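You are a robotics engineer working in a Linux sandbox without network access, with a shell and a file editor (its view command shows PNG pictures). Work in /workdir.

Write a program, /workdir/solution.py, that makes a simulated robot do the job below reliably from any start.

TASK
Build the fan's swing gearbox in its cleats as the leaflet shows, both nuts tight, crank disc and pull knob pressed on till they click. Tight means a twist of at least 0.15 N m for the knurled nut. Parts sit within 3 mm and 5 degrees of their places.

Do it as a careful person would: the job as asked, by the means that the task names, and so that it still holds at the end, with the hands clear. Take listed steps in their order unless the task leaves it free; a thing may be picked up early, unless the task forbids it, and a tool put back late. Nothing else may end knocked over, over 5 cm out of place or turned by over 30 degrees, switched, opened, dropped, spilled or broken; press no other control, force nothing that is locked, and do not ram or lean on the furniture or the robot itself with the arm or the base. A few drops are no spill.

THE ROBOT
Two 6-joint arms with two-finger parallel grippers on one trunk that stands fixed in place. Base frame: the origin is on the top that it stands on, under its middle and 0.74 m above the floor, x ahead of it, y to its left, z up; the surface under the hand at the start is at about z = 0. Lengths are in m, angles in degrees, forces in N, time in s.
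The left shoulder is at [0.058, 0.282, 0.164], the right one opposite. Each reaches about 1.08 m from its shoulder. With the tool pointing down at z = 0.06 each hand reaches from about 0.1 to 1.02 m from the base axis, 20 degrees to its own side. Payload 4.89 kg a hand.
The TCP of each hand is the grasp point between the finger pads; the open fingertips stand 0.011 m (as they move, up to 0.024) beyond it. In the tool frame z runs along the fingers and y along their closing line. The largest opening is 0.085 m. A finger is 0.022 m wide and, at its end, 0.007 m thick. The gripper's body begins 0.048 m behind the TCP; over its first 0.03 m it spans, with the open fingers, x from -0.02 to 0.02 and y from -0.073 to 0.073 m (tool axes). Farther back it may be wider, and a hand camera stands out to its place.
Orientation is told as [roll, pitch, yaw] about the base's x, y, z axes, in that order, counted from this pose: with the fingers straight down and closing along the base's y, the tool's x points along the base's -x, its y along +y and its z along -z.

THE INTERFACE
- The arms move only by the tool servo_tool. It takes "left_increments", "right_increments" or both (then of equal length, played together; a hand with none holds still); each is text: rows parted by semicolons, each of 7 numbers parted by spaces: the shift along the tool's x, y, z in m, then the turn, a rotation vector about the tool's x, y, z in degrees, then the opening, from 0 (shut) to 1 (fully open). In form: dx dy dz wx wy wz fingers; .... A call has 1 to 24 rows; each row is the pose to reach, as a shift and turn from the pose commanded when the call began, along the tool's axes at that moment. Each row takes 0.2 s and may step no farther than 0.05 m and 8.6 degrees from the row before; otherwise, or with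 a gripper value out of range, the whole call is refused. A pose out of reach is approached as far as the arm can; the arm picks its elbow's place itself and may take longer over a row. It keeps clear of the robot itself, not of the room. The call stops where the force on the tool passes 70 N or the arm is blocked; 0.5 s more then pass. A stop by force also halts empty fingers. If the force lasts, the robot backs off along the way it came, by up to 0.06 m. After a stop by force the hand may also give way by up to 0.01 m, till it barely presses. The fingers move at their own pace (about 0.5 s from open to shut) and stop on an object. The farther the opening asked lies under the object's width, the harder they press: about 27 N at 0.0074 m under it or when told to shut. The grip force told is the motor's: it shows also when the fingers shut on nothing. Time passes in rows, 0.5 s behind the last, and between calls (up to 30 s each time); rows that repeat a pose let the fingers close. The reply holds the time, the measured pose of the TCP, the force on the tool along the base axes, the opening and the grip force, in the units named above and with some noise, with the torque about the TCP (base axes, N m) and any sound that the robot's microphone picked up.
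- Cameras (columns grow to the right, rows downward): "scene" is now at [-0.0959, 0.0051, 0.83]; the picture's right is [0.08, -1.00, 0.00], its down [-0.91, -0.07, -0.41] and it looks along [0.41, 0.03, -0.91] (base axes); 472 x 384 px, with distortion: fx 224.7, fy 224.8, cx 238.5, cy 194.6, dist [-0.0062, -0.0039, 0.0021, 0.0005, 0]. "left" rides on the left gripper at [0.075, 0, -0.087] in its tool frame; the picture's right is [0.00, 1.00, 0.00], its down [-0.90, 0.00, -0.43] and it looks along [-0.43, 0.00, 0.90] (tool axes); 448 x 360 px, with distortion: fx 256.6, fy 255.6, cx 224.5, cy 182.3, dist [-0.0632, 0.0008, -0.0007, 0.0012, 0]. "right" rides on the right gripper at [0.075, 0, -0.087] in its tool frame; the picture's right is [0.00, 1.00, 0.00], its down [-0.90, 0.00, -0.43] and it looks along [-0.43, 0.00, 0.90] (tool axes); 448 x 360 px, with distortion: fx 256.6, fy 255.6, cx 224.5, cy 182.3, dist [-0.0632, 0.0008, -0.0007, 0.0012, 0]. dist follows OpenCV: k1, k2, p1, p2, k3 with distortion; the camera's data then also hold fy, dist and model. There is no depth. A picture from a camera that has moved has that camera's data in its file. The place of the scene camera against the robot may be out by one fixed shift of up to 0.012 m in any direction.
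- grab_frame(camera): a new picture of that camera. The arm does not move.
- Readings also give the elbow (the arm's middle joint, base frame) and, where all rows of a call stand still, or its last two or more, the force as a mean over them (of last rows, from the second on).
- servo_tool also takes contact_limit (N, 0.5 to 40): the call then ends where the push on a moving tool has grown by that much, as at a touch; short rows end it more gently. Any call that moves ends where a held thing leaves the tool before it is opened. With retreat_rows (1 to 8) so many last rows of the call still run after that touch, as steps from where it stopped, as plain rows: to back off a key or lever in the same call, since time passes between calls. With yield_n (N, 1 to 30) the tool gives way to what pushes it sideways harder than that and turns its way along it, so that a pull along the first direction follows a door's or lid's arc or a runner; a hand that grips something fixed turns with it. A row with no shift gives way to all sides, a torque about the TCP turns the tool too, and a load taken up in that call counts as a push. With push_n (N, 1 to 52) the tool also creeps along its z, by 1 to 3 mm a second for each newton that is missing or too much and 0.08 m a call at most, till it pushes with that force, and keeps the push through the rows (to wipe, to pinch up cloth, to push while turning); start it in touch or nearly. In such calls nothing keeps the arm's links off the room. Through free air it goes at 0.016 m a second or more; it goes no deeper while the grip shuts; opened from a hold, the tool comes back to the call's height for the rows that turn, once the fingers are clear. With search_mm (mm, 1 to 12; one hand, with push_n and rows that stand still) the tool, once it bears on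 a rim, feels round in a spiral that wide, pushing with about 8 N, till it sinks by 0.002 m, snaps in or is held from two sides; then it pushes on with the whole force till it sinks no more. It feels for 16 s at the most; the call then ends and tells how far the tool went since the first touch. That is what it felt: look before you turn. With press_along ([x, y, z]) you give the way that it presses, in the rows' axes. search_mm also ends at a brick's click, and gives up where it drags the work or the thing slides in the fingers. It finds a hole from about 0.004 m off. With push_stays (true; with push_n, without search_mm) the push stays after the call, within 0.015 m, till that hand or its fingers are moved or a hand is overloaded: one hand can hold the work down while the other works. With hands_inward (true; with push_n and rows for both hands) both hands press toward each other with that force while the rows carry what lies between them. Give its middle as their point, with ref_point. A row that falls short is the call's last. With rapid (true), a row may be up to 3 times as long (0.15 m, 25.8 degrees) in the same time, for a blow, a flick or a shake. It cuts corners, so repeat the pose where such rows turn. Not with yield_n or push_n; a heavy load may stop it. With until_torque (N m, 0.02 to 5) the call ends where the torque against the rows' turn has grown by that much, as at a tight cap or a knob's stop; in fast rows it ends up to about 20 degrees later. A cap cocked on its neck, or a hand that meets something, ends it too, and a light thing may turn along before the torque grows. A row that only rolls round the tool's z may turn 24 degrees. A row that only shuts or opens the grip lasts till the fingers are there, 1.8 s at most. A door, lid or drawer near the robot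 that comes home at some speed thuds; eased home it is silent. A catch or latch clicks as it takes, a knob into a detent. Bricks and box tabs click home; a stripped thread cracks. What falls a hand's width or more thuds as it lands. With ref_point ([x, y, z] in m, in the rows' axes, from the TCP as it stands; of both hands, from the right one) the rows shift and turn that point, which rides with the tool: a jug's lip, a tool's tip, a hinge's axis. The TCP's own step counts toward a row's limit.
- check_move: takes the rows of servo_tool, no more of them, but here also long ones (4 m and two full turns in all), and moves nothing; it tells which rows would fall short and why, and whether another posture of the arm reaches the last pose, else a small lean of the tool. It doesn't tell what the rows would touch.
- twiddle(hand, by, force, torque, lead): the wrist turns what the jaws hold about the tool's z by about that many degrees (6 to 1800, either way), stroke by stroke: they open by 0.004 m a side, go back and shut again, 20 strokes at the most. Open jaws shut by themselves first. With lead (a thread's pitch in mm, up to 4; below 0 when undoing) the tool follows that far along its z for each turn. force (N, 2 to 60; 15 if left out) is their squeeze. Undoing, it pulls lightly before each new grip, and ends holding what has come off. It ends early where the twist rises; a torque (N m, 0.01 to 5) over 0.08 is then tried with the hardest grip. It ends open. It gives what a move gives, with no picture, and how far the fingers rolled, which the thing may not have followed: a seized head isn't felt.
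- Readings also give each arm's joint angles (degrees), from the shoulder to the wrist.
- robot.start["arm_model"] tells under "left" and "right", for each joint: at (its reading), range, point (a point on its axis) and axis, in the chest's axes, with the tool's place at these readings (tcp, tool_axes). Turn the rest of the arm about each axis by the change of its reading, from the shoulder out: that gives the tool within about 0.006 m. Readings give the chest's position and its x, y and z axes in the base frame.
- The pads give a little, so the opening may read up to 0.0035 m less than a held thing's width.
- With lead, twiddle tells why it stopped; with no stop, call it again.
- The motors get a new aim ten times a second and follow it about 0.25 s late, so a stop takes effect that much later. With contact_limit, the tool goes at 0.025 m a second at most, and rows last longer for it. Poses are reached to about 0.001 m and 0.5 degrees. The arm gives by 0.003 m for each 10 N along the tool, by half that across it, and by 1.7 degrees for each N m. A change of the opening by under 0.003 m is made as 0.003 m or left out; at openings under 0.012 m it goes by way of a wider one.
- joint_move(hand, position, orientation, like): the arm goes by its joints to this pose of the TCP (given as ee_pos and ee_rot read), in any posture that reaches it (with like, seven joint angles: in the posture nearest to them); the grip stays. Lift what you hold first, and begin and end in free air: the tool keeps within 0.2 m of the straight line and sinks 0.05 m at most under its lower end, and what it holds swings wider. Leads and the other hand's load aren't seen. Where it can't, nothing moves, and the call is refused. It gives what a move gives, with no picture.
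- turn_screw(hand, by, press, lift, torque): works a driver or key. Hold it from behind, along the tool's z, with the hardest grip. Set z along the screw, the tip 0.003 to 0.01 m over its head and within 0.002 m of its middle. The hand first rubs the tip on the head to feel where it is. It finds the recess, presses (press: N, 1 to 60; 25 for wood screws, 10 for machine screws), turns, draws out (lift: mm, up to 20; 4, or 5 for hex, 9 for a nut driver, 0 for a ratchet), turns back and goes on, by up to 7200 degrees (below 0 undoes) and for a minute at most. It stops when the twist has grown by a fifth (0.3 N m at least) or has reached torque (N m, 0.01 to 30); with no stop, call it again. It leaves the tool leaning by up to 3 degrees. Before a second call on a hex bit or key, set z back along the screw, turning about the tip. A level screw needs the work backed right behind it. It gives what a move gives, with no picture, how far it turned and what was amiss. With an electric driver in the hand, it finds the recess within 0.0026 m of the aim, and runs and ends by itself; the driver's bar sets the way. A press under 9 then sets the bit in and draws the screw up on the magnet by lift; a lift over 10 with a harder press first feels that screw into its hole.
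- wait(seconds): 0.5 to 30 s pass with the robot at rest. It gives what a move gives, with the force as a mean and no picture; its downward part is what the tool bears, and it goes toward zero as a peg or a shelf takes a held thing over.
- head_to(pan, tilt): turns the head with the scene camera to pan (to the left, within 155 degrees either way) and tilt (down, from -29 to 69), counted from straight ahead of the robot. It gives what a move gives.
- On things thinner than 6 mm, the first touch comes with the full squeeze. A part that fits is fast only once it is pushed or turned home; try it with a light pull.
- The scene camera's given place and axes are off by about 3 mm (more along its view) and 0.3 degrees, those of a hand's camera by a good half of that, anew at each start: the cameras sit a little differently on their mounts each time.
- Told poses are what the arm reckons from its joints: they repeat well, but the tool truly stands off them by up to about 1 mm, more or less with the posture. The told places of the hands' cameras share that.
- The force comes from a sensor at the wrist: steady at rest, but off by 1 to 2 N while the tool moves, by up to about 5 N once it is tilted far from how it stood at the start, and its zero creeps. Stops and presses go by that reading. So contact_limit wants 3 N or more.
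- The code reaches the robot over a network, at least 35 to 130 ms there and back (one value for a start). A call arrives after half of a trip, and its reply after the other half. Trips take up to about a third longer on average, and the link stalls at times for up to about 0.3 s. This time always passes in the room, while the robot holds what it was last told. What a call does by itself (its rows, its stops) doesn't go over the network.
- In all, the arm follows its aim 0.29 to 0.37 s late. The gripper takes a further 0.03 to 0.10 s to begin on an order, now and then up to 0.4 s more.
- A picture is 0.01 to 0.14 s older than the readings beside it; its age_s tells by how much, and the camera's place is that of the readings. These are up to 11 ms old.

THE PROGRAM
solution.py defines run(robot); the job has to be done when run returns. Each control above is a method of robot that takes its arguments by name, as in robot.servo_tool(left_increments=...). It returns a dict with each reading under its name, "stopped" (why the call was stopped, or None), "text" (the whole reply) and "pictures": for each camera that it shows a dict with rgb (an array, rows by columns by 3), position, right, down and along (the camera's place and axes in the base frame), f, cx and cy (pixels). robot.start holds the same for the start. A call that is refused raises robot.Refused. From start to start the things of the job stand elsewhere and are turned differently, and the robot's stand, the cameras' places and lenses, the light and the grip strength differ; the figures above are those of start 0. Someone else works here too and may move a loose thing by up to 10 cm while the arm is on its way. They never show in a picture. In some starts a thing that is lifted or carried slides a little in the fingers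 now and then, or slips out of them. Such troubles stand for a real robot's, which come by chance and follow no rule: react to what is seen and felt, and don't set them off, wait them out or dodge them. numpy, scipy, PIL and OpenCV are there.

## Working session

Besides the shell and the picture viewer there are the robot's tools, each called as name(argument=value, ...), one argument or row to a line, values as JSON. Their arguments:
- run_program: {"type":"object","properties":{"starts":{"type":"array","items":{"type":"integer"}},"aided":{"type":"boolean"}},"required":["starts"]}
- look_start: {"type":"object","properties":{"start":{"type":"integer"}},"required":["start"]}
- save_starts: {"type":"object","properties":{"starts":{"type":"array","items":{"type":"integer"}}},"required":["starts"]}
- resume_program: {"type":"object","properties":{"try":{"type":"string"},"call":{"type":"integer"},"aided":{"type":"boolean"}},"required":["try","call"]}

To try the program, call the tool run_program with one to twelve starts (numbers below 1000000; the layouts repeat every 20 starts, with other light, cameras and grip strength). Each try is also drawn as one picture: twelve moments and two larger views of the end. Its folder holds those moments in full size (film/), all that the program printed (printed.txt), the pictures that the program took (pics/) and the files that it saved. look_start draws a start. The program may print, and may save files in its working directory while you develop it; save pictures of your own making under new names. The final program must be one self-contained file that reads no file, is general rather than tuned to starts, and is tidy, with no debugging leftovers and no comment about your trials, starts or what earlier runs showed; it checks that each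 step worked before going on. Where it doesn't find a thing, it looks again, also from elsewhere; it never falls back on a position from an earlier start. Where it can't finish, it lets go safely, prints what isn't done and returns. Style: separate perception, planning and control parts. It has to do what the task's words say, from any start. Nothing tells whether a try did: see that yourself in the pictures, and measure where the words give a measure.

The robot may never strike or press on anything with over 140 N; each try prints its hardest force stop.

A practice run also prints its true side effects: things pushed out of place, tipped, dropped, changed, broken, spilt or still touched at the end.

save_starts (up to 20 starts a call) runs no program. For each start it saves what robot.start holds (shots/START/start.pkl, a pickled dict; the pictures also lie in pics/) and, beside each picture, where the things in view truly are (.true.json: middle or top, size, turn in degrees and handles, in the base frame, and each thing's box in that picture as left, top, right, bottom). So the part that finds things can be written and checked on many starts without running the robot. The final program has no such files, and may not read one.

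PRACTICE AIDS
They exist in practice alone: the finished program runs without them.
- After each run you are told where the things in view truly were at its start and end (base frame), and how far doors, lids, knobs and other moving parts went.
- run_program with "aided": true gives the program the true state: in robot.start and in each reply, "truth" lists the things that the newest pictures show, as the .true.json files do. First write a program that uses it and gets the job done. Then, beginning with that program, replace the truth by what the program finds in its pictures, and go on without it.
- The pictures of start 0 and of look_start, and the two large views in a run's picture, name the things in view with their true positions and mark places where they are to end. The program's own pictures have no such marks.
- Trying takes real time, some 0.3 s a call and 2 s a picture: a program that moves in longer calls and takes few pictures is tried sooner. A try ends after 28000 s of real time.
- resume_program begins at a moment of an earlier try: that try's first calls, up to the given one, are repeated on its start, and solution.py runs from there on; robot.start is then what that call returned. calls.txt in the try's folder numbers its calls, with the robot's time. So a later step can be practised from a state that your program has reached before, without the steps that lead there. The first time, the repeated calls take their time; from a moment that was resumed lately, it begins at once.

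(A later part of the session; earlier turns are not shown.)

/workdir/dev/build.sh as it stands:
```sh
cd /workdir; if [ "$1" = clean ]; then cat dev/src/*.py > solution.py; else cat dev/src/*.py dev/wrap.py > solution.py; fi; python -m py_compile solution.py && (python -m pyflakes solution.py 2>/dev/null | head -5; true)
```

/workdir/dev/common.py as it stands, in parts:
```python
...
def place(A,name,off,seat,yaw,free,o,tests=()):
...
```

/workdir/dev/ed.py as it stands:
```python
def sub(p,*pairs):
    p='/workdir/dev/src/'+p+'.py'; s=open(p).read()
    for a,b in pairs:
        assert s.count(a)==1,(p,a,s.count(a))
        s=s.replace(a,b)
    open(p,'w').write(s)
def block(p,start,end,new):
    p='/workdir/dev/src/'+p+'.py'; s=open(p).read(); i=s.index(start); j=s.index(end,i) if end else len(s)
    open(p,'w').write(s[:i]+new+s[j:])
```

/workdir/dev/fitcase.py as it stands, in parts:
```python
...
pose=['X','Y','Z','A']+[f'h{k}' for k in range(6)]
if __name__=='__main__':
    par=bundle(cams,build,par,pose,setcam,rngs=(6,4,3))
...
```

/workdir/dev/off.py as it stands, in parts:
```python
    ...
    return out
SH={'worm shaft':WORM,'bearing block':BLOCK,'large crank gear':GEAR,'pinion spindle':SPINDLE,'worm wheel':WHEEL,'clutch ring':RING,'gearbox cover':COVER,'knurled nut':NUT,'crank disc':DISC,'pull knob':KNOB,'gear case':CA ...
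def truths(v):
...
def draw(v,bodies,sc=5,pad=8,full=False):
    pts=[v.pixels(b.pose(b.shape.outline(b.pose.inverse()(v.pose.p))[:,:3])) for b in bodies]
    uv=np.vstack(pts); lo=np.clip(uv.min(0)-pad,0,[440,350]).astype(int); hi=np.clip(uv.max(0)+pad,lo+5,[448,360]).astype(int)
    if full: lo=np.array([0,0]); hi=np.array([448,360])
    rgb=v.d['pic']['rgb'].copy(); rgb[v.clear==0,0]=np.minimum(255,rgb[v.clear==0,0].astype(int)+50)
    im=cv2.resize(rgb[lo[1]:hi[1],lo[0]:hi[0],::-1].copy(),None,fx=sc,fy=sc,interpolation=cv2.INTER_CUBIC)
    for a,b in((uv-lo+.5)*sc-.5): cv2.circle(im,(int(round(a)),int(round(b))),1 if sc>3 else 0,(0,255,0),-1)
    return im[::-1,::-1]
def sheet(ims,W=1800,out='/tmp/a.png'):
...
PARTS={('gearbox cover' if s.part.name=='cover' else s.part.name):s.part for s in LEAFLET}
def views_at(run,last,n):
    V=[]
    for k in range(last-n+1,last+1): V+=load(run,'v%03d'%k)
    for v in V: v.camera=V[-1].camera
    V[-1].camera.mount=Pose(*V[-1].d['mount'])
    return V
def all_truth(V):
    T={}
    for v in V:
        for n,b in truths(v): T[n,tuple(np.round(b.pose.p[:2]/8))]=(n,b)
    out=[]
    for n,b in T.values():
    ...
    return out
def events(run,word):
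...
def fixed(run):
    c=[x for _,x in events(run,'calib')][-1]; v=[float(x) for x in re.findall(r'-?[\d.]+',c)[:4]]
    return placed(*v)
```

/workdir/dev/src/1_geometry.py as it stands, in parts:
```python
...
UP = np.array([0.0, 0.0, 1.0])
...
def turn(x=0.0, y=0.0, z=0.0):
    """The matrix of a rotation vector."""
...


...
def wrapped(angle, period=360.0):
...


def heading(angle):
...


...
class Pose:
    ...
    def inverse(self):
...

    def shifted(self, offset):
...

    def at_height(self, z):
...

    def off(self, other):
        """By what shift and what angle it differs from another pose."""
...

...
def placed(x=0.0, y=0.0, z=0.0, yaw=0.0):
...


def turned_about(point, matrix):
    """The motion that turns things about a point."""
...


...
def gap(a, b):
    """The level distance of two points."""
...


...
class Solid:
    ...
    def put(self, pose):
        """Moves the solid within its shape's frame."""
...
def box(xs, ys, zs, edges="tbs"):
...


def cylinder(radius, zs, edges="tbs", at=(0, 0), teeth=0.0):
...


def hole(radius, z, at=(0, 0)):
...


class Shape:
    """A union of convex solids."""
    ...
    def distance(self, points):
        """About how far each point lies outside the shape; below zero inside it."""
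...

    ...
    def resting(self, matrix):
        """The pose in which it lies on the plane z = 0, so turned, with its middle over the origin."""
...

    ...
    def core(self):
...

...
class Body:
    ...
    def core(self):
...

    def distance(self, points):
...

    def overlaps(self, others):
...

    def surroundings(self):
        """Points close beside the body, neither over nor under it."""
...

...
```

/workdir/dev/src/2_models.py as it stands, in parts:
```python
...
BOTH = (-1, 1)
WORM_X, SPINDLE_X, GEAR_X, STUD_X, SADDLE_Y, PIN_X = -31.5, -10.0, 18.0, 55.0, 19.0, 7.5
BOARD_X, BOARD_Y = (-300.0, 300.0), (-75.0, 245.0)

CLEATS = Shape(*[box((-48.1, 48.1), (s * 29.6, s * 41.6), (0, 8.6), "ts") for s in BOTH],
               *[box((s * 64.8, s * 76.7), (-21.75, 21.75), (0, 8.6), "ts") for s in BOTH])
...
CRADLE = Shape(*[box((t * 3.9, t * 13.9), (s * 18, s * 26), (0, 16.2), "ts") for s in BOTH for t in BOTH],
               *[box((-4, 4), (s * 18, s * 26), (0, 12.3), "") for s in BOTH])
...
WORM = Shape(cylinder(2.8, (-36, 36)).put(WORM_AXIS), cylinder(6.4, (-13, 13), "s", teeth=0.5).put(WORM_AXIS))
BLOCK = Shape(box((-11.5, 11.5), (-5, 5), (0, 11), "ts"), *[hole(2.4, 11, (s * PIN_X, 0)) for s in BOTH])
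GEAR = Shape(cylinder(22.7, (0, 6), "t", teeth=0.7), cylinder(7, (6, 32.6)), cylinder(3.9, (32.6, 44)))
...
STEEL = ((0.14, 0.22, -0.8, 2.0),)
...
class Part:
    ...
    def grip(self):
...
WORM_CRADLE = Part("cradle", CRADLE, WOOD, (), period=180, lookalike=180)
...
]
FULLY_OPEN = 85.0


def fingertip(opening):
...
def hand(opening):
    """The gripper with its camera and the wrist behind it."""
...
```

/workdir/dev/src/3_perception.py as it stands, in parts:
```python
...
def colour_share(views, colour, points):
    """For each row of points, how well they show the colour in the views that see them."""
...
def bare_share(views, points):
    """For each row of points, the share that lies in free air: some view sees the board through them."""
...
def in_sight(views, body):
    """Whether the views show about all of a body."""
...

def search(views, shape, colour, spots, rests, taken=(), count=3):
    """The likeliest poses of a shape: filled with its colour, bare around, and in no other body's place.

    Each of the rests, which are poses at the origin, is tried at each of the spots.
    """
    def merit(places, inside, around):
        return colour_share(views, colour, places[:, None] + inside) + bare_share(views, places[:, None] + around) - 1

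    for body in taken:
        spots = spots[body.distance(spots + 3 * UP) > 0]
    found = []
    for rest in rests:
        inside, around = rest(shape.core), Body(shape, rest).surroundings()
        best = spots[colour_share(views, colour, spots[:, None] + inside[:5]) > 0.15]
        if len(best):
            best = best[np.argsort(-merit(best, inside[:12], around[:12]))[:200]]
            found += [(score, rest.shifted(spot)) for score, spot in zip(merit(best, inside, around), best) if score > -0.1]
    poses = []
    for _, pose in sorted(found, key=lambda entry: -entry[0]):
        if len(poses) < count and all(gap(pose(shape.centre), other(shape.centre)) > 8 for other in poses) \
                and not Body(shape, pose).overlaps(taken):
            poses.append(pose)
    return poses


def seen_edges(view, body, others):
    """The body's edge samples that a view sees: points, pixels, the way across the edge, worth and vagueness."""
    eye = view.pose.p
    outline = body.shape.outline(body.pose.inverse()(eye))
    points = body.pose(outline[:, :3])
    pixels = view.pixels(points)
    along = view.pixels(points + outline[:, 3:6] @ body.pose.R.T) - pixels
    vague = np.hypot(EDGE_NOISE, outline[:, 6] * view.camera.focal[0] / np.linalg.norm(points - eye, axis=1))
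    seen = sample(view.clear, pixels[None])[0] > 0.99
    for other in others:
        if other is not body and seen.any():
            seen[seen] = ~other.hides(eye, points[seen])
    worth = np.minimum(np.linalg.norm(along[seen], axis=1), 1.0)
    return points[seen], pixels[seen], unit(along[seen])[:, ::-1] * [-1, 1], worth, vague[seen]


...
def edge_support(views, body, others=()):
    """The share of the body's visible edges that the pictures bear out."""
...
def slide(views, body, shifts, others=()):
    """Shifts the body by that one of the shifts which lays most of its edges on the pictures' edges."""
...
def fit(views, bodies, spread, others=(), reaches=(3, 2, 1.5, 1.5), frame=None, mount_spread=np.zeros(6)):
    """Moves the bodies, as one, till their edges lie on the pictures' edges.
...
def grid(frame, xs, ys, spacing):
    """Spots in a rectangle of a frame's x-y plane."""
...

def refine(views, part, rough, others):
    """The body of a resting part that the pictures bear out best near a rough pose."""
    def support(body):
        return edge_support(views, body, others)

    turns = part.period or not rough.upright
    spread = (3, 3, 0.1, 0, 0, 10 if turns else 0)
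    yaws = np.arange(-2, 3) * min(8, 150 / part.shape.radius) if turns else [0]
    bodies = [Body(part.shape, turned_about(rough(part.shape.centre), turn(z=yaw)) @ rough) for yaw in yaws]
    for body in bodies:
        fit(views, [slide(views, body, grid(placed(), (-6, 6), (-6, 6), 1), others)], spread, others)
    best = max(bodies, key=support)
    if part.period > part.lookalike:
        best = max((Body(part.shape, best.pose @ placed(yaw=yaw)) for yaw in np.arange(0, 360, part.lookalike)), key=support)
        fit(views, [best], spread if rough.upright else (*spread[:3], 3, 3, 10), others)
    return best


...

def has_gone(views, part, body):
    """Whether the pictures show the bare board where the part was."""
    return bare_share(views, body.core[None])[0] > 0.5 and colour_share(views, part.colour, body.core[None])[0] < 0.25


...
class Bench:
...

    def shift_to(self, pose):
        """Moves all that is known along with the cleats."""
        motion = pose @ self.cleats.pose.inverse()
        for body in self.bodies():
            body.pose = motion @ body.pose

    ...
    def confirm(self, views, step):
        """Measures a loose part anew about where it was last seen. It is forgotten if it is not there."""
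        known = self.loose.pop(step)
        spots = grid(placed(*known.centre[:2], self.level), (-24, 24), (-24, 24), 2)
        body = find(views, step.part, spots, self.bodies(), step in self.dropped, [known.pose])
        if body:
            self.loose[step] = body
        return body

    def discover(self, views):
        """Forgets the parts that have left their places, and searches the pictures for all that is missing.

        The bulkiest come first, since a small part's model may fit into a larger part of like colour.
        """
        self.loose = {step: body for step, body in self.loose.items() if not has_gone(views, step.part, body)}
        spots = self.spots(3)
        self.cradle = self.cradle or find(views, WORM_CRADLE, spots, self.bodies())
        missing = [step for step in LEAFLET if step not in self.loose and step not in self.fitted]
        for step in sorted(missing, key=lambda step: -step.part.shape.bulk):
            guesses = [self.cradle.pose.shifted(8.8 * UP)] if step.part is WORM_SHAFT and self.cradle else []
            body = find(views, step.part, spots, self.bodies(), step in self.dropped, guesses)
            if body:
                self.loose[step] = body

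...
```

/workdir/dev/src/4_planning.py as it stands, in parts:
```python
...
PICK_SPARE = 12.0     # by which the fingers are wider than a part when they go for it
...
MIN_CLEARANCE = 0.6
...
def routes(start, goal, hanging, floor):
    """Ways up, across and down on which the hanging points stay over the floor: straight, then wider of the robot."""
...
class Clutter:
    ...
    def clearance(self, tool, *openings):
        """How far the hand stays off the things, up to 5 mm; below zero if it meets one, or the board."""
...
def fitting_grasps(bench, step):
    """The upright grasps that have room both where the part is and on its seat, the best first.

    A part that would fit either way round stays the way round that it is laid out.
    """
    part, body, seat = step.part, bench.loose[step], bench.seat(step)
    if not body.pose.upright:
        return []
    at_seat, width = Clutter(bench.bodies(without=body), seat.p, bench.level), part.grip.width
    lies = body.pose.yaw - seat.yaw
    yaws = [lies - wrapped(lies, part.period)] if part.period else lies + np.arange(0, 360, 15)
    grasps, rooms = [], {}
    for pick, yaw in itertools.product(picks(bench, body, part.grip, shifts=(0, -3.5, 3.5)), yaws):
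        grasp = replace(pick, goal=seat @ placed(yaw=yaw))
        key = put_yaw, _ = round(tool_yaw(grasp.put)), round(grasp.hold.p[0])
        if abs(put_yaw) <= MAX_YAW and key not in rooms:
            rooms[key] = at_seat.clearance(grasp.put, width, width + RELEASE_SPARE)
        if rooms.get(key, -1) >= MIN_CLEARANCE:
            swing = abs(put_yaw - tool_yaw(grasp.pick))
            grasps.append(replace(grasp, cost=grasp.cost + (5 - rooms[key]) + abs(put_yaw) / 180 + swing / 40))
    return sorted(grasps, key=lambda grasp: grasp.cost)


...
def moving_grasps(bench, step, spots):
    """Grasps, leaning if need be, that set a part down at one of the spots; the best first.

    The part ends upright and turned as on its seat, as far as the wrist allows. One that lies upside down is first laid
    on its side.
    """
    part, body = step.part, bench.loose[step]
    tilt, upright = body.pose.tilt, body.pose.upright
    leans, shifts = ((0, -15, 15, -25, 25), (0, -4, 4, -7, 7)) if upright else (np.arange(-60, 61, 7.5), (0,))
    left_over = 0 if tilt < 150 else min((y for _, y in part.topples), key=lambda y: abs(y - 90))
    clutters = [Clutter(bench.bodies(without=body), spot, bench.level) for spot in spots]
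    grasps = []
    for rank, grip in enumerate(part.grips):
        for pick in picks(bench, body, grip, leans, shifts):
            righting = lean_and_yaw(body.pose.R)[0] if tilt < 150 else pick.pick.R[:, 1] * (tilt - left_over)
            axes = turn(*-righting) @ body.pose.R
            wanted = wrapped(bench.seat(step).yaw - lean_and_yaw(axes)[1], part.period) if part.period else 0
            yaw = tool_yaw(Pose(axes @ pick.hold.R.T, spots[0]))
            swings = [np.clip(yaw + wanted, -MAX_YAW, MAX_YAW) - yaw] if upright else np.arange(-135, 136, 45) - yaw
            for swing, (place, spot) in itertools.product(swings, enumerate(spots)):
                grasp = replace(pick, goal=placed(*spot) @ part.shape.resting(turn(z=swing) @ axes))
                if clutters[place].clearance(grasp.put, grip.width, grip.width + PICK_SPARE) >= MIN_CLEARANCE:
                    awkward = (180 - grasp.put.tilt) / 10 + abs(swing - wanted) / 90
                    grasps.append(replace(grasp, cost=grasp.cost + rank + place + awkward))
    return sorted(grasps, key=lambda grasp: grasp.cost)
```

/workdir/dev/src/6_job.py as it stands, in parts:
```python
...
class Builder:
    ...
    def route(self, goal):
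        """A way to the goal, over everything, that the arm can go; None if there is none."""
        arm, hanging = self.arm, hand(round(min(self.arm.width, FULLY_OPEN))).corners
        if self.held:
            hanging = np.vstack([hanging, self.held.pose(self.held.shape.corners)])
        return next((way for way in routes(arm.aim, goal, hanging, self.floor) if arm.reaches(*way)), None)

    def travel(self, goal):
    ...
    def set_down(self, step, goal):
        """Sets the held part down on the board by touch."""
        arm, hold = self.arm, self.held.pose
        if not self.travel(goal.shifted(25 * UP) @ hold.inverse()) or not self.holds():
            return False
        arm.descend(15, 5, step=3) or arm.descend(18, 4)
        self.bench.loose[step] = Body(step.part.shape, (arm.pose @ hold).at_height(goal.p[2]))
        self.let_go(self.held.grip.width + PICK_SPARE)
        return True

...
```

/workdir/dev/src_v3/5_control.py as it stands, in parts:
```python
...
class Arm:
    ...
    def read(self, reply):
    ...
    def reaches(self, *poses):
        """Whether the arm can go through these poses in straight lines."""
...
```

```bash
cd /workdir; cat > /tmp/e2.py <<'E'
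exec(open('/workdir/dev/ed.py').read())
sub('2_models',('BOARD_X, BOARD_Y = (-300.0, 300.0), (-75.0, 245.0)\n','BOARD_X, BOARD_Y = (-300.0, 300.0), (-75.0, 245.0)\nLEAFLET_SLOPE = 0.6  # It stands behind the board and leans back by at least this much for each mm of height.\n'),
 ('FULLY_OPEN = 85.0\n','FULLY_OPEN = 85.0\nWRIST = cylinder(160, (-302, -182)).corners  # In the tool frame: the room that its links take in any posture.\n'))
block('3_perception','def search(','def seen_edges(','''def apart_share(views, colour, points, perched):
    """For each row of points beside a thing, how well they set it off: by the board or, if perched, by any colour."""
    return 1 - colour_share(views, colour, points) if perched else bare_share(views, points)


def search(views, shape, colour, spots, rests, taken=(), perched=False):
    """The likeliest poses of a shape: filled with its colour, set off all round, and in no other body's place.

    Each of the rests, which are poses at the origin, is tried at each of the spots.
    """
    def merit(places, inside, around):
        return colour_share(views, colour, places[:, None] + inside) \\
            + apart_share(views, colour, places[:, None] + around, perched) - 1

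    for body in taken:
        spots = spots[body.distance(spots + 3 * UP) > 0]
    found, poses = [], []
    for rest in rests:
        inside, around = rest(shape.core), Body(shape, rest).surroundings()
        best = spots[colour_share(views, colour, spots[:, None] + inside[:5]) > 0.15] if len(spots) else spots
        if len(best):
            best = best[np.argsort(-merit(best, inside[:12], around[:12]))[:200]]
            found += [(score, rest.shifted(spot)) for score, spot in zip(merit(best, inside, around), best)]
    for score, pose in sorted(found, key=lambda entry: -entry[0]):
        if score < -0.1 or len(poses) == 3:
            break
        if all(gap(pose(shape.centre), other(shape.centre)) > 8 for other in poses) \\
                and not Body(shape, pose).overlaps(taken):
            poses.append(pose)
    return poses


''')
block('3_perception','def refine(','def has_gone(','''class Seeker:
    """Seeks a part among other things. One that was dropped may have toppled, or be perched on one of them."""

    def __init__(self, views, part, others, dropped):
        self.views, self.part, self.shape, self.others, self.dropped = views, part, part.shape, others, dropped

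    def support(self, body):
        return edge_support(self.views, body, self.others)

    def rests(self):
        """For each side that the part may lie on, its poses at the origin."""
        step = 15 if self.shape.radius < 25 else 7.5
        sides = [((0, 0), self.part.lookalike)]
        sides += [((x, y), 360 * (y < 180)) for x, y in self.part.topples if self.dropped]
        return [[self.shape.resting(turn(z=yaw) @ turn(*side)) for yaw in np.arange(0, max(period, 1), step)]
                for side, period in sides]

    def perches(self, spots):
        """Places over the spots that lie close enough to another thing for the part to rest on it."""
        places = np.vstack([spots + height * UP for height in range(3, 46, 3)])
        reach = min(self.shape.radius, 15) / 2
        return places[np.min([body.distance(places) for body in self.others], axis=0) < reach]

    def refine(self, rough, perched):
        """The body that the pictures bear out best near a rough pose."""
        part, turns = self.part, bool(self.part.period) or not rough.upright
        spread = (3, 3, 3, 8, 8, 10 * turns) if perched else (3, 3, 0.1, 0, 0, 10 * turns)
        yaws = np.arange(-2, 3) * min(8, 150 / self.shape.radius) if turns else [0]
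        bodies = [Body(self.shape, turned_about(rough(self.shape.centre), turn(z=yaw)) @ rough) for yaw in yaws]
        for body in bodies:
            slide(self.views, body, grid(placed(), (-6, 6), (-6, 6), 1), self.others)
            for _ in range(1 + perched):
                fit(self.views, [body], spread, self.others)
        best = max(bodies, key=self.support)
        if part.period > part.lookalike:
            best = max((Body(self.shape, best.pose @ placed(yaw=yaw)) for yaw in np.arange(0, 360, part.lookalike)),
                       key=self.support)
            fit(self.views, [best], spread if rough.upright else (*spread[:3], 3, 3, 10), self.others)
        return best

    def merit(self, body, perched):
        """How likely it is that the body is the part; zero if it cannot be. In doubt it stands upright on the board."""
        edges = self.support(body)
        filled = colour_share(self.views, self.part.colour, body.core[None])[0]
        apart = apart_share(self.views, self.part.colour, body.surroundings()[None], perched)[0]
        if edges < (0.45 if perched else 0.38) or filled < 0.3 or apart < 0.4 or not in_sight(self.views, body) \\
                or body.overlaps(self.others):
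            return 0.0
        return edges + 0.3 * (filled + apart) + 0.15 * body.pose.upright - 0.15 * perched

    def find(self, spots, guesses=()):
        """The part's body at one of the spots of the board or near one of the guessed poses; None if it is not there."""
        starts = [(pose, self.dropped and Body(self.shape, pose).bottom > spots[0, 2] + 2) for pose in guesses]
        grounds = [(spots, False), (self.perches(spots), True)] if self.dropped else [(spots, False)]
        for (places, perched), rests in itertools.product(grounds, self.rests()):
            poses = search(self.views, self.shape, self.part.colour, places, rests, self.others, perched)
            starts += [(pose, perched) for pose in poses]
        bodies = [(self.refine(pose, perched), perched) for pose, perched in starts]
        merit, body = max(((self.merit(*entry), entry[0]) for entry in bodies), key=lambda e: e[0], default=(0, None))
        return body if merit else None


''')
sub('3_perception',('body = find(views, step.part, spots, self.bodies(), step in self.dropped, [known.pose])','body = Seeker(views, step.part, self.bodies(), step in self.dropped).find(spots, [known.pose])'),
 ('self.cradle or find(views, WORM_CRADLE, spots, self.bodies())','self.cradle or Seeker(views, WORM_CRADLE, self.bodies(), False).find(spots)'),
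 ('body = find(views, step.part, spots, self.bodies(), step in self.dropped, guesses)','body = Seeker(views, step.part, self.bodies(), step in self.dropped).find(spots, guesses)'),
 ('''    def shift_to(self, pose):''','''    def spares_leaflet(self, tool):
        """Whether the hand and its wrist keep off the leaflet."""
        _, y, z = (self.cleats.pose.inverse() @ tool)(np.vstack([hand(FULLY_OPEN).corners, WRIST])).T
        return np.all(y < BOARD_Y[1] + LEAFLET_SLOPE * z)

    def shift_to(self, pose):'''))
sub('4_planning',('    if not body.pose.upright:\n        return []','    if body.pose.tilt > 4:\n        return []'),
 ('''                if clutters[place].clearance(grasp.put, grip.width, grip.width + PICK_SPARE) >= MIN_CLEARANCE:
''','''                release = grasp.put.shifted((0 if upright else 5) * UP)  # A leaning finger may touch down first.
                if clutters[place].clearance(release, grip.width, grip.width + PICK_SPARE) >= MIN_CLEARANCE:
'''))
sub('6_job',('''        return next((way for way in routes(arm.aim, goal, hanging, self.floor) if arm.reaches(*way)), None)
''','''        ways = routes(arm.aim, goal, hanging, self.floor)
        return next((way for way in ways if all(map(self.bench.spares_leaflet, way[1:])) and arm.reaches(*way)), None)
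'''),
 ('''        self.bench.loose[step] = Body(step.part.shape, (arm.pose @ hold).at_height(goal.p[2]))
''','''        self.bench.loose[step] = Body(step.part.shape, goal)
'''))
E
python /tmp/e2.py; sh dev/build.sh
cat > /tmp/c1.py <<'E'
# replays all confirms offline with truth as the other bodies
exec(open('/workdir/dev/off.py').read())
import time
for run in sys.argv[1:]:
    fx=fixed(run); out=[]
    for k,t in events(run,'confirm'):
        m=re.match(r'(\D+) (\d) (.*)',t); name=m.group(1); name='gearbox cover' if name=='cover' else name
        V=views_at(run,k,int(m.group(2))); T=all_truth(V)
        aim=V[1].tool([0,0,55]); c=[b for n,b in T if n==name and gap(b.pose.p,aim)<40]
        if not c: continue
        tb=min(c,key=lambda b:gap(b.pose.p,aim)); part=PARTS[name]
        tt=min((t for v in V for t in v.d['truth'] if t['name']==name),key=lambda t:gap(np.array(t['centre'])*1000,aim)); cen=np.array(tt['centre'])*1000
        others=[Body(CLEATS,fx),Body(CRADLE,fx@placed(-120,-15,0))]+[b for n,b in T if b is not tb]
        guess=[fx@placed(-120,-15,8.8)] if name=='worm shaft' else []
        t0=time.time()
        spots=grid(placed(*(cen[:2]+[7,9]),fx.p[2]),(-24,24),(-24,24),2)
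        b=Seeker(V,part,others,True).find(spots,guess)
        err=None if b is None else b.centre-cen
        if b is None or np.abs(err).max()>1.5 or b.pose.tilt>2 or tt['tilt']>5: print(run,k,name,err,b and 'tilt %.0f yaw %.0f bottom %.1f e%.2f'%(b.pose.tilt,b.pose.yaw,b.bottom,edge_support(V,b,others)),'true',tt['tilt'],tt['yaw'],cen)
        out.append(time.time()-t0)
    print(run,len(out),'%.1f s'%np.mean(out),flush=True)
E
(python /tmp/c1.py runs/022_start{2,8,9} runs/021_start1 > /tmp/o1 &  python /tmp/c1.py runs/022_start{13,14,10} > /tmp/o2; wait; cat /tmp/o1 /tmp/o2)
```

```text
runs/022_start2 39 worm shaft None None true 131 105.0 [226. 142.  43.]
runs/022_start2 47 worm shaft None None true 131 105.0 [226. 142.  43.]
runs/022_start2 60 worm shaft None None true 131 105.0 [226. 142.  43.]
runs/022_start2 5 2.2 s
runs/022_start8 170 knurled nut [-0.23  0.56 -0.3 ] tilt 180 yaw 164 bottom 24.2 e0.68 true 180 90.0 [ 261. -274.   31.]
runs/022_start8 175 knurled nut [-0.19  0.68 -0.79] tilt 90 yaw 2 bottom 24.2 e0.73 true 90 90.0 [ 324. -112.   36.]
runs/022_start8 178 knurled nut [ 0.04  0.54 -0.8 ] tilt 90 yaw 4 bottom 24.2 e0.77 true 90 90.0 [ 324. -112.   36.]
runs/022_start8 15 1.7 s
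runs/022_start9 79 pinion spindle [1.87 0.59 0.34] tilt 96 yaw -179 bottom 24.0 e0.70 true 94 -90.0 [345.  75.  29.]
runs/022_start9 182 pull knob [1.6  0.49 0.53] tilt 82 yaw -180 bottom 24.1 e0.62 true 81 -90.0 [ 357. -146.   32.]
runs/022_start9 17 1.7 s
runs/021_start1 40 worm shaft [ 0.7  -0.52  0.87] tilt 0 yaw 90 bottom 24.5 e0.76 true 87 -90.0 [347.  95.  30.]
runs/021_start1 48 worm shaft [-0.19 -0.59  0.84] tilt 0 yaw 89 bottom 24.4 e0.76 true 141 89.0 [349.  94.  30.]
runs/021_start1 11 1.5 s
runs/022_start13 183 pull knob [-0.66 -0.03  0.17] tilt 82 yaw 1 bottom 23.7 e0.57 true 81 -90.0 [ 396. -144.   32.]
runs/022_start13 17 1.7 s
runs/022_start14 32 bearing block [-0.42  2.74 -0.9 ] tilt 0 yaw 90 bottom 23.6 e0.55 true 0 -90.0 [262. 150.  30.]
runs/022_start14 15 1.8 s
runs/022_start10 49 bearing block [ 0.4   0.04 -0.69] tilt 0 yaw 90 bottom 23.8 e0.67 true 180 -90.0 [397.  75.  30.]
runs/022_start10 15 1.8 s
```

```bash
cd /workdir; cat > /tmp/c2.py <<'E'
exec(open('/workdir/dev/off.py').read())
ims=[]
for run,k,name,cen in (('runs/022_start2',39,'worm shaft',[226,142,43]),('runs/022_start14',32,'bearing block',[262,150,30])):
    fx=fixed(run); V=views_at(run,k,3); T=all_truth(V); cen=np.array(cen)
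    others=[Body(CLEATS,fx),Body(CRADLE,fx@placed(-120,-15,0))]+[b for n,b in T if not(n==name and gap(b.pose.p,cen)<9)]
    S=Seeker(V,PARTS[name],others,True); spots=grid(placed(*(cen[:2]+[7,9]),fx.p[2]),(-24,24),(-24,24),2)
    best=None
    for pl,per in((spots,False),(S.perches(spots),True)):
      for rests in S.rests():
        for p in search(V,S.shape,S.part.colour,pl,rests,others,per):
            b=S.refine(p,per); print(per,p.p,round(p.yaw),'->',b.centre,'yaw %.0f tilt %.0f e%.2f m%.2f'%(b.pose.yaw,b.pose.tilt,S.support(b),S.merit(b,per)),'c%.2f a%.2f'%(colour_share(V,S.part.colour,b.core[None])[0],apart_share(V,S.part.colour,b.surroundings()[None],per)[0]),in_sight(V,b),b.overlaps(others))
            if best is None or S.support(b)>S.support(best): best=b
    if k==39:
        best=Body(WORM,placed(226,142,36.6,105)); fit(V,[best],(3,3,3,8,8,10),others); print(best.centre,best.pose.tilt,S.support(best),S.merit(best,True),colour_share(V,STEEL,best.core[None]),apart_share(V,STEEL,best.surroundings()[None],True))
    ims+=[draw(v,[best],3 if k==39 else 6,14) for v in V]
sheet(ims)
E
python /tmp/c2.py
```

```text
False [235.  147.   24.4] 150 -> [234.36 153.09  30.81] yaw 142 tilt 0 e0.23 m0.00 c0.30 a0.82 True False
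False [229.  141.   24.4] 128 -> [231.8  140.42  30.8 ] yaw 118 tilt 0 e0.33 m0.00 c0.62 a0.82 True False
False [243.  149.   24.4] 142 -> [242.57 154.6   30.8 ] yaw 142 tilt 0 e0.24 m0.00 c0.37 a0.87 True False
True [239.  147.   27.4] 142 -> [231.37 151.22  36.03] yaw 138 tilt 1 e0.28 m0.00 c0.33 a0.79 True False
True [215.  141.   45.4] 105 -> [220.83 143.67  51.63] yaw 105 tilt 1 e0.39 m0.00 c0.53 a0.85 True False
True [239.  137.   27.4] 15 -> [246.23 131.61  30.69] yaw 14 tilt 2 e0.33 m0.00 c0.24 a0.80 True True
[225.67 141.69  42.76] 3.4555710849170773 0.5291032555409633 0.957517451316949 [0.57] [0.86]
False [263.  151.   23.6] 90 -> [261.67 151.16  29.1 ] yaw 90 tilt 0 e0.54 m1.20 c0.76 a0.94 True False
False [265.  143.   23.6] 105 -> [261.65 148.88  29.1 ] yaw 90 tilt 0 e0.46 m1.11 c0.72 a0.93 True False
False [261.  159.   23.6] 105 -> [261.58 152.74  29.1 ] yaw 90 tilt 0 e0.55 m1.21 c0.76 a0.94 True False
False [268.5 151.   28.6] -90 -> [262.39 150.9   28.63] yaw -90 tilt 90 e0.58 m1.10 c0.77 a0.97 True False
False [270.31 144.42  28.6 ] -75 -> [262.41 149.43  28.59] yaw -89 tilt 90 e0.48 m1.00 c0.76 a0.97 True False
False [259.69 160.42  28.6 ] 75 -> [261.95 153.45  28.61] yaw 89 tilt 90 e0.53 m1.04 c0.74 a0.97 True False
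False [262.42 141.69  35.1 ] 105 -> [257.83 153.69  35.09] yaw 89 tilt 90 e0.32 m0.00 c0.59 a0.73 True False
False [265.76 154.25  35.1 ] 150 -> [262.09 160.85  35.11] yaw 131 tilt 90 e0.36 m0.00 c0.46 a0.83 True False
False [257.69 137.58  35.1 ] 15 -> [257.26 144.86  35.1 ] yaw 3 tilt 90 e0.26 m0.00 c0.52 a0.74 True False
```

View /tmp/a.png

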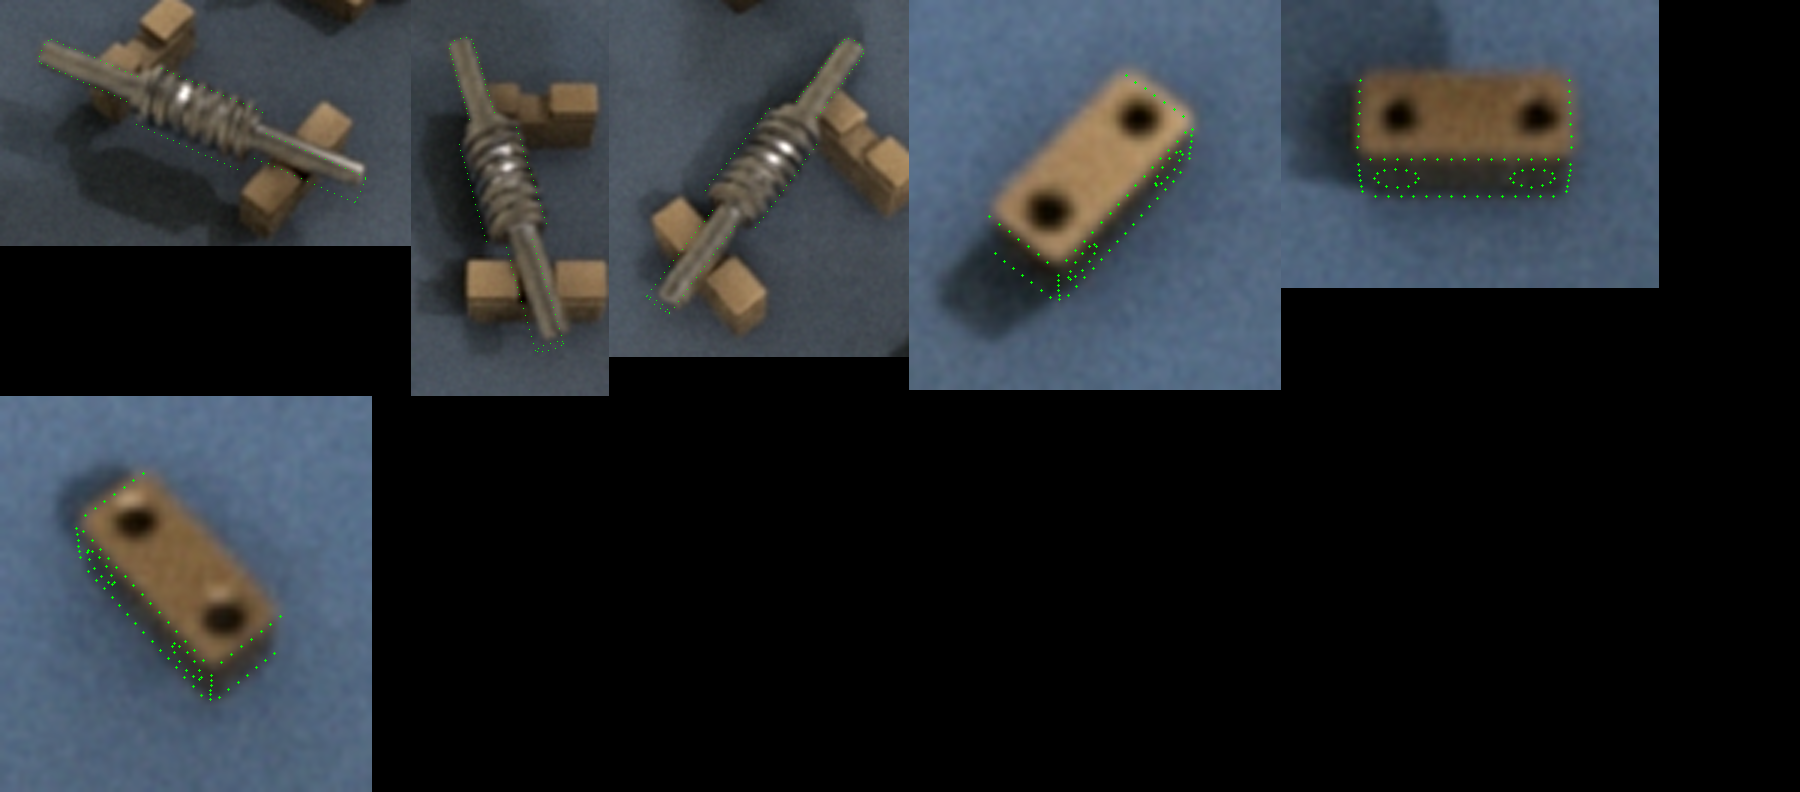

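```bash
cd /workdir; grep -h "confirm bearing" runs/022_start*/log.txt runs/021_start*/log.txt | awk '{print $(NF-10),$(NF-9)}' | sort | awk '{printf "%s ",$1}'; echo; grep "bearing" runs/022_start14/log.txt | cut -c1-150; cat > /tmp/c3.py <<'E'
exec(open('/workdir/dev/off.py').read())
ims=[]
run='runs/022_start14'; fx=fixed(run); V=views_at(run,32,3)
for y in np.arange(148,153.1,.5):
    b=Body(BLOCK,placed(261.7,y,fx.p[2],90)); e0=edge_support(V,b); fit(V,[b],(3,3,.1,0,0,10)); print(y,'%.2f'%e0,b.pose.p,'%.2f'%edge_support(V,b))
b=Body(BLOCK,placed(261.7,150.3,fx.p[2],90)); fit(V,[b],(3,3,.1,0,0,10))
sheet([draw(v,[b],9,10) for v in V])
E
python /tmp/c3.py
```

```text
e0.54 e0.55 e0.62 e0.63 e0.63 e0.64 e0.65 e0.65 e0.67 e0.67 e0.67 e0.68 e0.68 e0.68 e0.68 e0.69 e0.70 e0.70 e0.70 e0.71 e0.71 e0.72 e0.72 e0.73 e0.73 e0.73 e0.74 e0.76 
 190 v032 confirm bearing block 3 [261.7 151.1  23.6] yaw 89.2 tilt 0.0 e0.54 c0.76 b0.94 TRUE [262, 150] z24 yaw -90 tilt 0
 207 v034 take True bearing block yaw -1 -> 0 lean 0 -> 0 hold [ 0.   0.  26.8] w 23.2 call 149
 230 v039 misfit bearing block [ 0.1 -0.   0.9] 0.9deg e0.53 c0.78 case [-0.1 -0.1] -0.0  TRUE [261, -4] z47 yaw -90 tilt 0
 230 v039 built bearing block call 169
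 239 v042 confirm bearing block 3 [206.8 151.   23.6] yaw 89.1 tilt 0.0 e0.55 c0.77 b0.94 TRUE [207, 150] z24 yaw -90 tilt 0
 257 v044 take True bearing block yaw -1 -> 0 lean 0 -> 0 hold [ 0.   0.  26.8] w 23.2 call 192
 281 v049 misfit bearing block [-0.2 -0.2  0.6] 0.9deg e0.58 c0.77 case [ 0.3 -0. ] -0.1  TRUE [223, -4] z47 yaw -89 tilt 0
 281 v049 built bearing block call 212
1348 v184 worm shaft, bearing block, bearing block, large crank gear, pinion spindle, worm wheel, clutch ring, cover, knurled nut, knurled nut, crank 
148.0 0.44 [261.63 148.52  23.61] 0.47
148.5 0.47 [261.64 148.73  23.61] 0.46
149.0 0.46 [261.65 148.89  23.6 ] 0.46
149.5 0.45 [261.67 151.07  23.61] 0.53
150.0 0.44 [261.66 151.14  23.6 ] 0.54
150.5 0.48 [261.67 151.15  23.6 ] 0.53
151.0 0.52 [261.69 151.14  23.6 ] 0.54
151.5 0.53 [261.7  151.16  23.6 ] 0.54
152.0 0.51 [261.67 151.23  23.6 ] 0.54
152.5 0.52 [261.72 151.87  23.6 ] 0.51
153.0 0.51 [261.6  152.75  23.61] 0.55awk: cmd. line:1: (FILENAME=- FNR=29) fatal: attempt to access field -3
```

View /tmp/a.png

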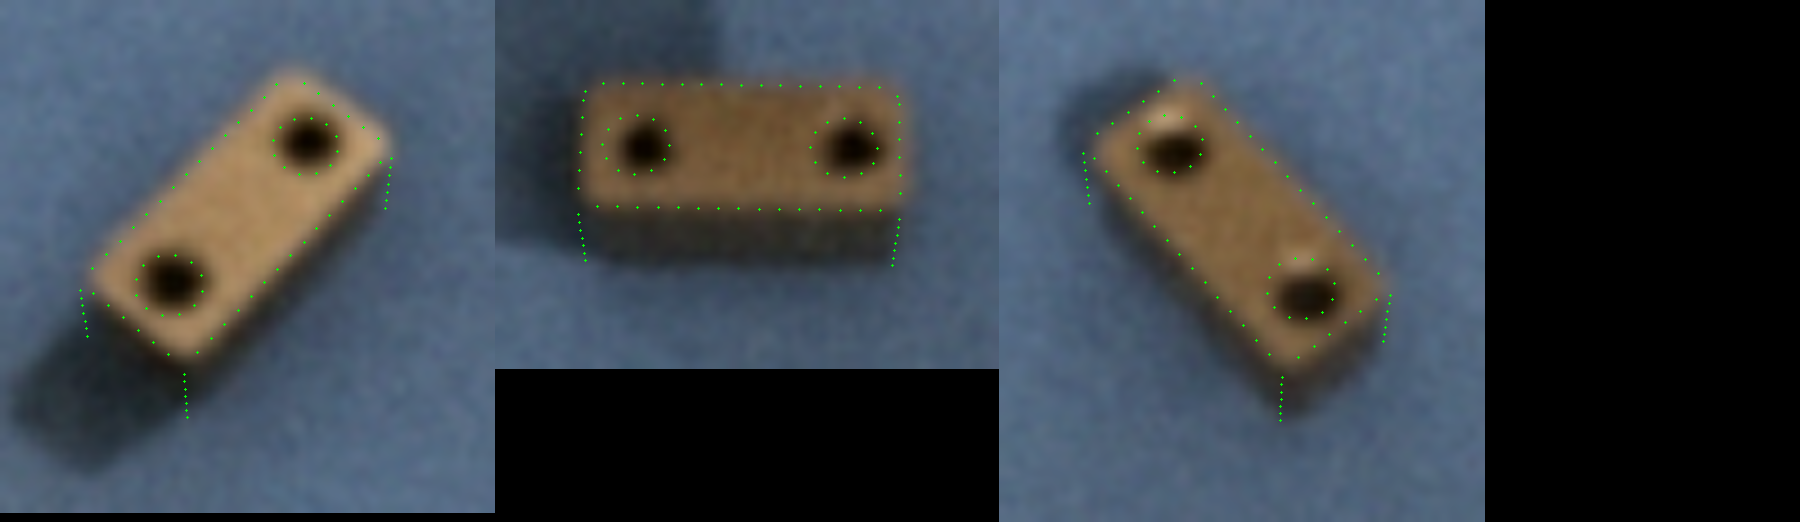

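```bash
cd /workdir; cat > /tmp/c4.py <<'E'
exec(open('/workdir/dev/off.py').read())
data=[];seen=set()
for run in sorted(glob.glob('runs/02[012]_*')):
    if run.split('_')[1] in seen: continue
    seen.add(run.split('_')[1])
    for k,t in list(events(run,'confirm bearing block'))[:1]:
        if 'None' in t: continue
        V=views_at(run,k,int(t.split()[0])); p=[float(x) for x in re.findall(r'-?[\d.]+',t)[1:5]]; tr=[float(x) for x in re.findall(r'-?[\d.]+',t.split('TRUE')[1])]
        data.append((V,placed(tr[0],tr[1],p[2],tr[3])))
print(len(data))
for hx,hy,r,te,ed in ((11.5,5,2.4,0,'ts'),(11.5,5,2.0,0,'ts'),(11.5,5,1.8,0,'ts'),(11.5,5,1.6,0,'ts'),(11.5,5,1.9,.4,'ts'),(11.7,5.1,1.8,.2,'ts'),(11.7,5.1,1.8,.2,'t'),(11.7,5.1,1.8,.2,'tb'),(11.6,5.1,1.7,0,'tb')):
    S=Shape(box((-hx,hx),(-hy,hy),(0,11),ed),*[cylinder(r,(11,11),'t',(s*PIN_X,0),te) for s in BOTH]); o=[]
    for V,p in data:
        bs=[Body(S,p.shifted([0,d,0])) for d in(-2.5,-1,0,1,2.5)]
        for b in bs: fit(V,[b],(3,3,.1,0,0,10))
        e=[edge_support(V,b) for b in bs]; b=bs[np.argmax(e)]
        o.append((*(b.pose.p-p.p)[:2],wrapped(b.pose.yaw-p.yaw),max(e),np.ptp([c.pose.p[1] for c in bs[1:4]]),np.ptp([c.pose.p[1] for c in bs])))
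    o=np.array(o); print(hx,hy,r,te,ed,'mean',o.mean(0),'std',o.std(0)[:3],'max',np.abs(o).max(0)[[0,1,4]],'mine %.2f'%o[:,3].min())
E
python /tmp/c4.py
```

```text
18
11.5 5 2.4 0 ts mean [ 0.07  0.21 -0.07  0.66  0.11  3.65] std [0.34 0.73 0.23] max [0.66 3.01 1.55] mine 0.50
11.5 5 2.0 0 ts mean [-0.02 -0.04 -0.03  0.73  0.01  4.17] std [0.32 0.3  0.16] max [0.72 0.72 0.09] mine 0.58
11.5 5 1.8 0 ts mean [-0.04 -0.06 -0.03  0.74  0.01  4.69] std [0.33 0.3  0.16] max [0.81 0.75 0.02] mine 0.63
11.5 5 1.6 0 ts mean [-0.02 -0.06 -0.01  0.72  0.01  5.1 ] std [0.35 0.31 0.19] max [0.86 0.75 0.02] mine 0.67
11.5 5 1.9 0.4 ts mean [ 0.   -0.02 -0.03  0.77  0.02  4.44] std [0.33 0.3  0.2 ] max [0.76 0.67 0.13] mine 0.64
11.7 5.1 1.8 0.2 ts mean [ 0.02 -0.03 -0.06  0.77  0.14  4.84] std [0.33 0.31 0.16] max [0.77 0.72 2.37] mine 0.69
11.7 5.1 1.8 0.2 t mean [ 0.01 -0.04 -0.07  0.87  0.14  5.08] std [0.33 0.3  0.1 ] max [0.78 0.72 2.46] mine 0.76
11.7 5.1 1.8 0.2 tb mean [ 0.1  -0.02 -0.03  0.84  0.    5.4 ] std [0.32 0.31 0.11] max [0.62 0.7  0.02] mine 0.71
11.6 5.1 1.7 0 tb mean [ 0.09 -0.04 -0.03  0.82  0.01  5.42] std [0.33 0.31 0.1 ] max [0.65 0.74 0.02] mine 0.71
```

```bash
cd /workdir; python - <<'E'
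exec(open('/workdir/dev/ed.py').read())
sub('2_models',('BLOCK = Shape(box((-11.5, 11.5), (-5, 5), (0, 11), "ts"), *[hole(2.4, 11, (s * PIN_X, 0)) for s in BOTH])','BLOCK = Shape(box((-11.6, 11.6), (-5.1, 5.1), (0, 11), "tb"), *[hole(1.75, 11, (s * PIN_X, 0)) for s in BOTH])'))
E
cat > /tmp/c5.py <<'E'
exec(open('/workdir/dev/off.py').read())
def getdata(name):
    data=[];seen=set()
    for run in sorted(glob.glob('runs/02[012]_*')):
        if run.split('_')[1] in seen: continue
        seen.add(run.split('_')[1])
        for k,t in list(events(run,'confirm '+name))[:1]:
            if 'None' in t or 'TRUE' not in t: continue
            V=views_at(run,k,int(t.split()[0])); p=[float(x) for x in re.findall(r'-?[\d.]+',t)[1:5]]; tr=[float(x) for x in re.findall(r'-?[\d.]+',t.split('TRUE')[1])]
            P=placed(tr[0],tr[1],p[2],tr[3]); others=[b for n,b in all_truth(V) if gap(b.pose.p,P.p)>4]+([Body(CRADLE,P.shifted(-8.8*UP))] if name=='worm shaft' else [])
            data.append((V,P,others))
    return data
def test(data,S,label):
    o=[]
    for V,p,others in data:
        bs=[Body(S,p.shifted([x,y,0])) for x,y in[(0,0)]+[tuple(r*heading(a)[:2]) for r in(1.5,3) for a in range(0,360,60)]]
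        for b in bs: fit(V,[b],(3,3,.1,0,0,0),others)
        e=np.array([edge_support(V,b,others) for b in bs]); b=bs[np.argmax(e)]
        wrong=[x for x,c in zip(e,bs) if gap(c.pose.p,b.pose.p)>0.7]
        o.append((*(b.pose.p-p.p)[:2],max(e),max(e)-max(wrong,default=0)))
    o=np.array(o); print(label.ljust(18),len(o),'mean',o.mean(0),'std',o.std(0)[:2],'maxerr',np.abs(o).max(0)[:2],'min e %.2f min margin %.2f'%(o[:,2].min(),o[:,3].min()),flush=True)
if __name__=='__main__':
  for name in sys.argv[1:]: test(getdata(name),PARTS['gearbox cover' if name=='cover' else name].shape,name)
E
(python /tmp/c5.py "worm shaft" "bearing block" "large crank gear" "pinion spindle" "worm wheel" > /tmp/o1 & python /tmp/c5.py "clutch ring" cover "knurled nut" "crank disc" "pull knob" >/tmp/o2; wait; cat /tmp/o1 /tmp/o2)
```

```text
worm shaft         19 mean [-0.06  0.17  0.67  0.09] std [0.34 0.33] maxerr [0.99 0.79] min e 0.60 min margin 0.07
bearing block      18 mean [ 0.09 -0.04  0.83  0.22] std [0.32 0.3 ] maxerr [0.64 0.73] min e 0.70 min margin 0.14
large crank gear   19 mean [0.06 0.06 0.74 0.31] std [0.3  0.33] maxerr [0.62 0.73] min e 0.68 min margin 0.25
pinion spindle     19 mean [-0.14 -0.03  0.7   0.17] std [0.24 0.32] maxerr [0.61 0.71] min e 0.59 min margin 0.11
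worm wheel         19 mean [-0.01 -0.1   0.72  0.2 ] std [0.31 0.32] maxerr [0.76 0.92] min e 0.56 min margin 0.11
clutch ring        19 mean [-0.15  0.03  0.88  0.5 ] std [0.32 0.31] maxerr [0.86 0.73] min e 0.78 min margin 0.34
cover              19 mean [0.01 0.05 0.82 0.61] std [0.44 0.23] maxerr [1.01 0.45] min e 0.73 min margin 0.52
knurled nut        19 mean [ 0.09 -0.01  0.79  0.33] std [0.37 0.17] maxerr [0.79 0.34] min e 0.67 min margin 0.12
crank disc         19 mean [0.17 0.17 0.73 0.38] std [0.41 0.2 ] maxerr [1.01 0.5 ] min e 0.54 min margin 0.13
pull knob          19 mean [0.19 0.07 0.76 0.43] std [0.36 0.16] maxerr [0.99 0.39] min e 0.63 min margin 0.36
```

```bash
cd /workdir; python - <<'E'
exec(open('/workdir/dev/ed.py').read())
sub('3_perception',('''        spread = (3, 3, 3, 8, 8, 10 * turns) if perched else (3, 3, 0.1, 0, 0, 10 * turns)
''','''        spread, shifts = (3, 3, 0.1, 0, 0, 10 * turns), grid(placed(), (-6, 6), (-6, 6), 1)
        if perched:
            spread = (3, 3, 3, 8, 8, 10 * turns)
            shifts = np.vstack([grid(placed(z=z), (-7.5, 7.5), (-7.5, 7.5), 1.5) for z in np.arange(-9, 10, 1.5)])
'''),('''            slide(self.views, body, grid(placed(), (-6, 6), (-6, 6), 1), self.others)
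            for _ in range(1 + perched):
                fit(self.views, [body], spread, self.others)
''','''            slide(self.views, body, shifts, self.others)
            if perched:
                fit(self.views, [body], spread, self.others, reaches=(7, 6, 5, 4, 3))
            fit(self.views, [body], spread, self.others)
'''))
E
sed -i "s/,('runs\/022_start14',32,'bearing block',\[262,150,30\]))/,('runs\/022_start2',47,'worm shaft',[226,142,43]),('runs\/022_start2',60,'worm shaft',[226,142,43]))/; s/    if k==39:/    if k==0:/; s/3 if k==39 else 6/3/" /tmp/c2.py; python /tmp/c2.py | grep ^True
```

```text
True [239.  147.   27.4] 142 -> [230.   151.94  33.09] yaw 135 tilt 7 e0.28 m0.00 c0.30 a0.78 True False
True [215.  141.   45.4] 105 -> [226.37 141.18  43.34] yaw 107 tilt 2 e0.69 m1.13 c0.58 a0.89 True False
True [239.  137.   27.4] 15 -> [246.62 131.6   30.06] yaw 14 tilt 2 e0.33 m0.00 c0.23 a0.81 True True
True [239.  147.   39.4] 120 -> [233.71 144.77  35.17] yaw 112 tilt 6 e0.40 m0.00 c0.59 a0.73 True False
True [213.  137.   39.4] 105 -> [220.73 139.69  43.49] yaw 107 tilt 3 e0.50 m0.94 c0.63 a0.84 True False
True [247.  149.   33.4] 45 -> [246.68 137.17  28.32] yaw 42 tilt 11 e0.24 m0.00 c0.31 a0.84 True True
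True [239.  147.   27.4] 142 -> [233.74 143.68  24.96] yaw 132 tilt 10 e0.31 m0.00 c0.50 a0.79 True False
True [213.  135.   39.4] 112 -> [222.4  139.98  43.28] yaw 107 tilt 3 e0.57 m1.03 c0.67 a0.89 True False
True [239.  137.   27.4] 15 -> [246.03 131.1   38.22] yaw 9 tilt 1 e0.34 m0.00 c0.10 a0.81 True True
```

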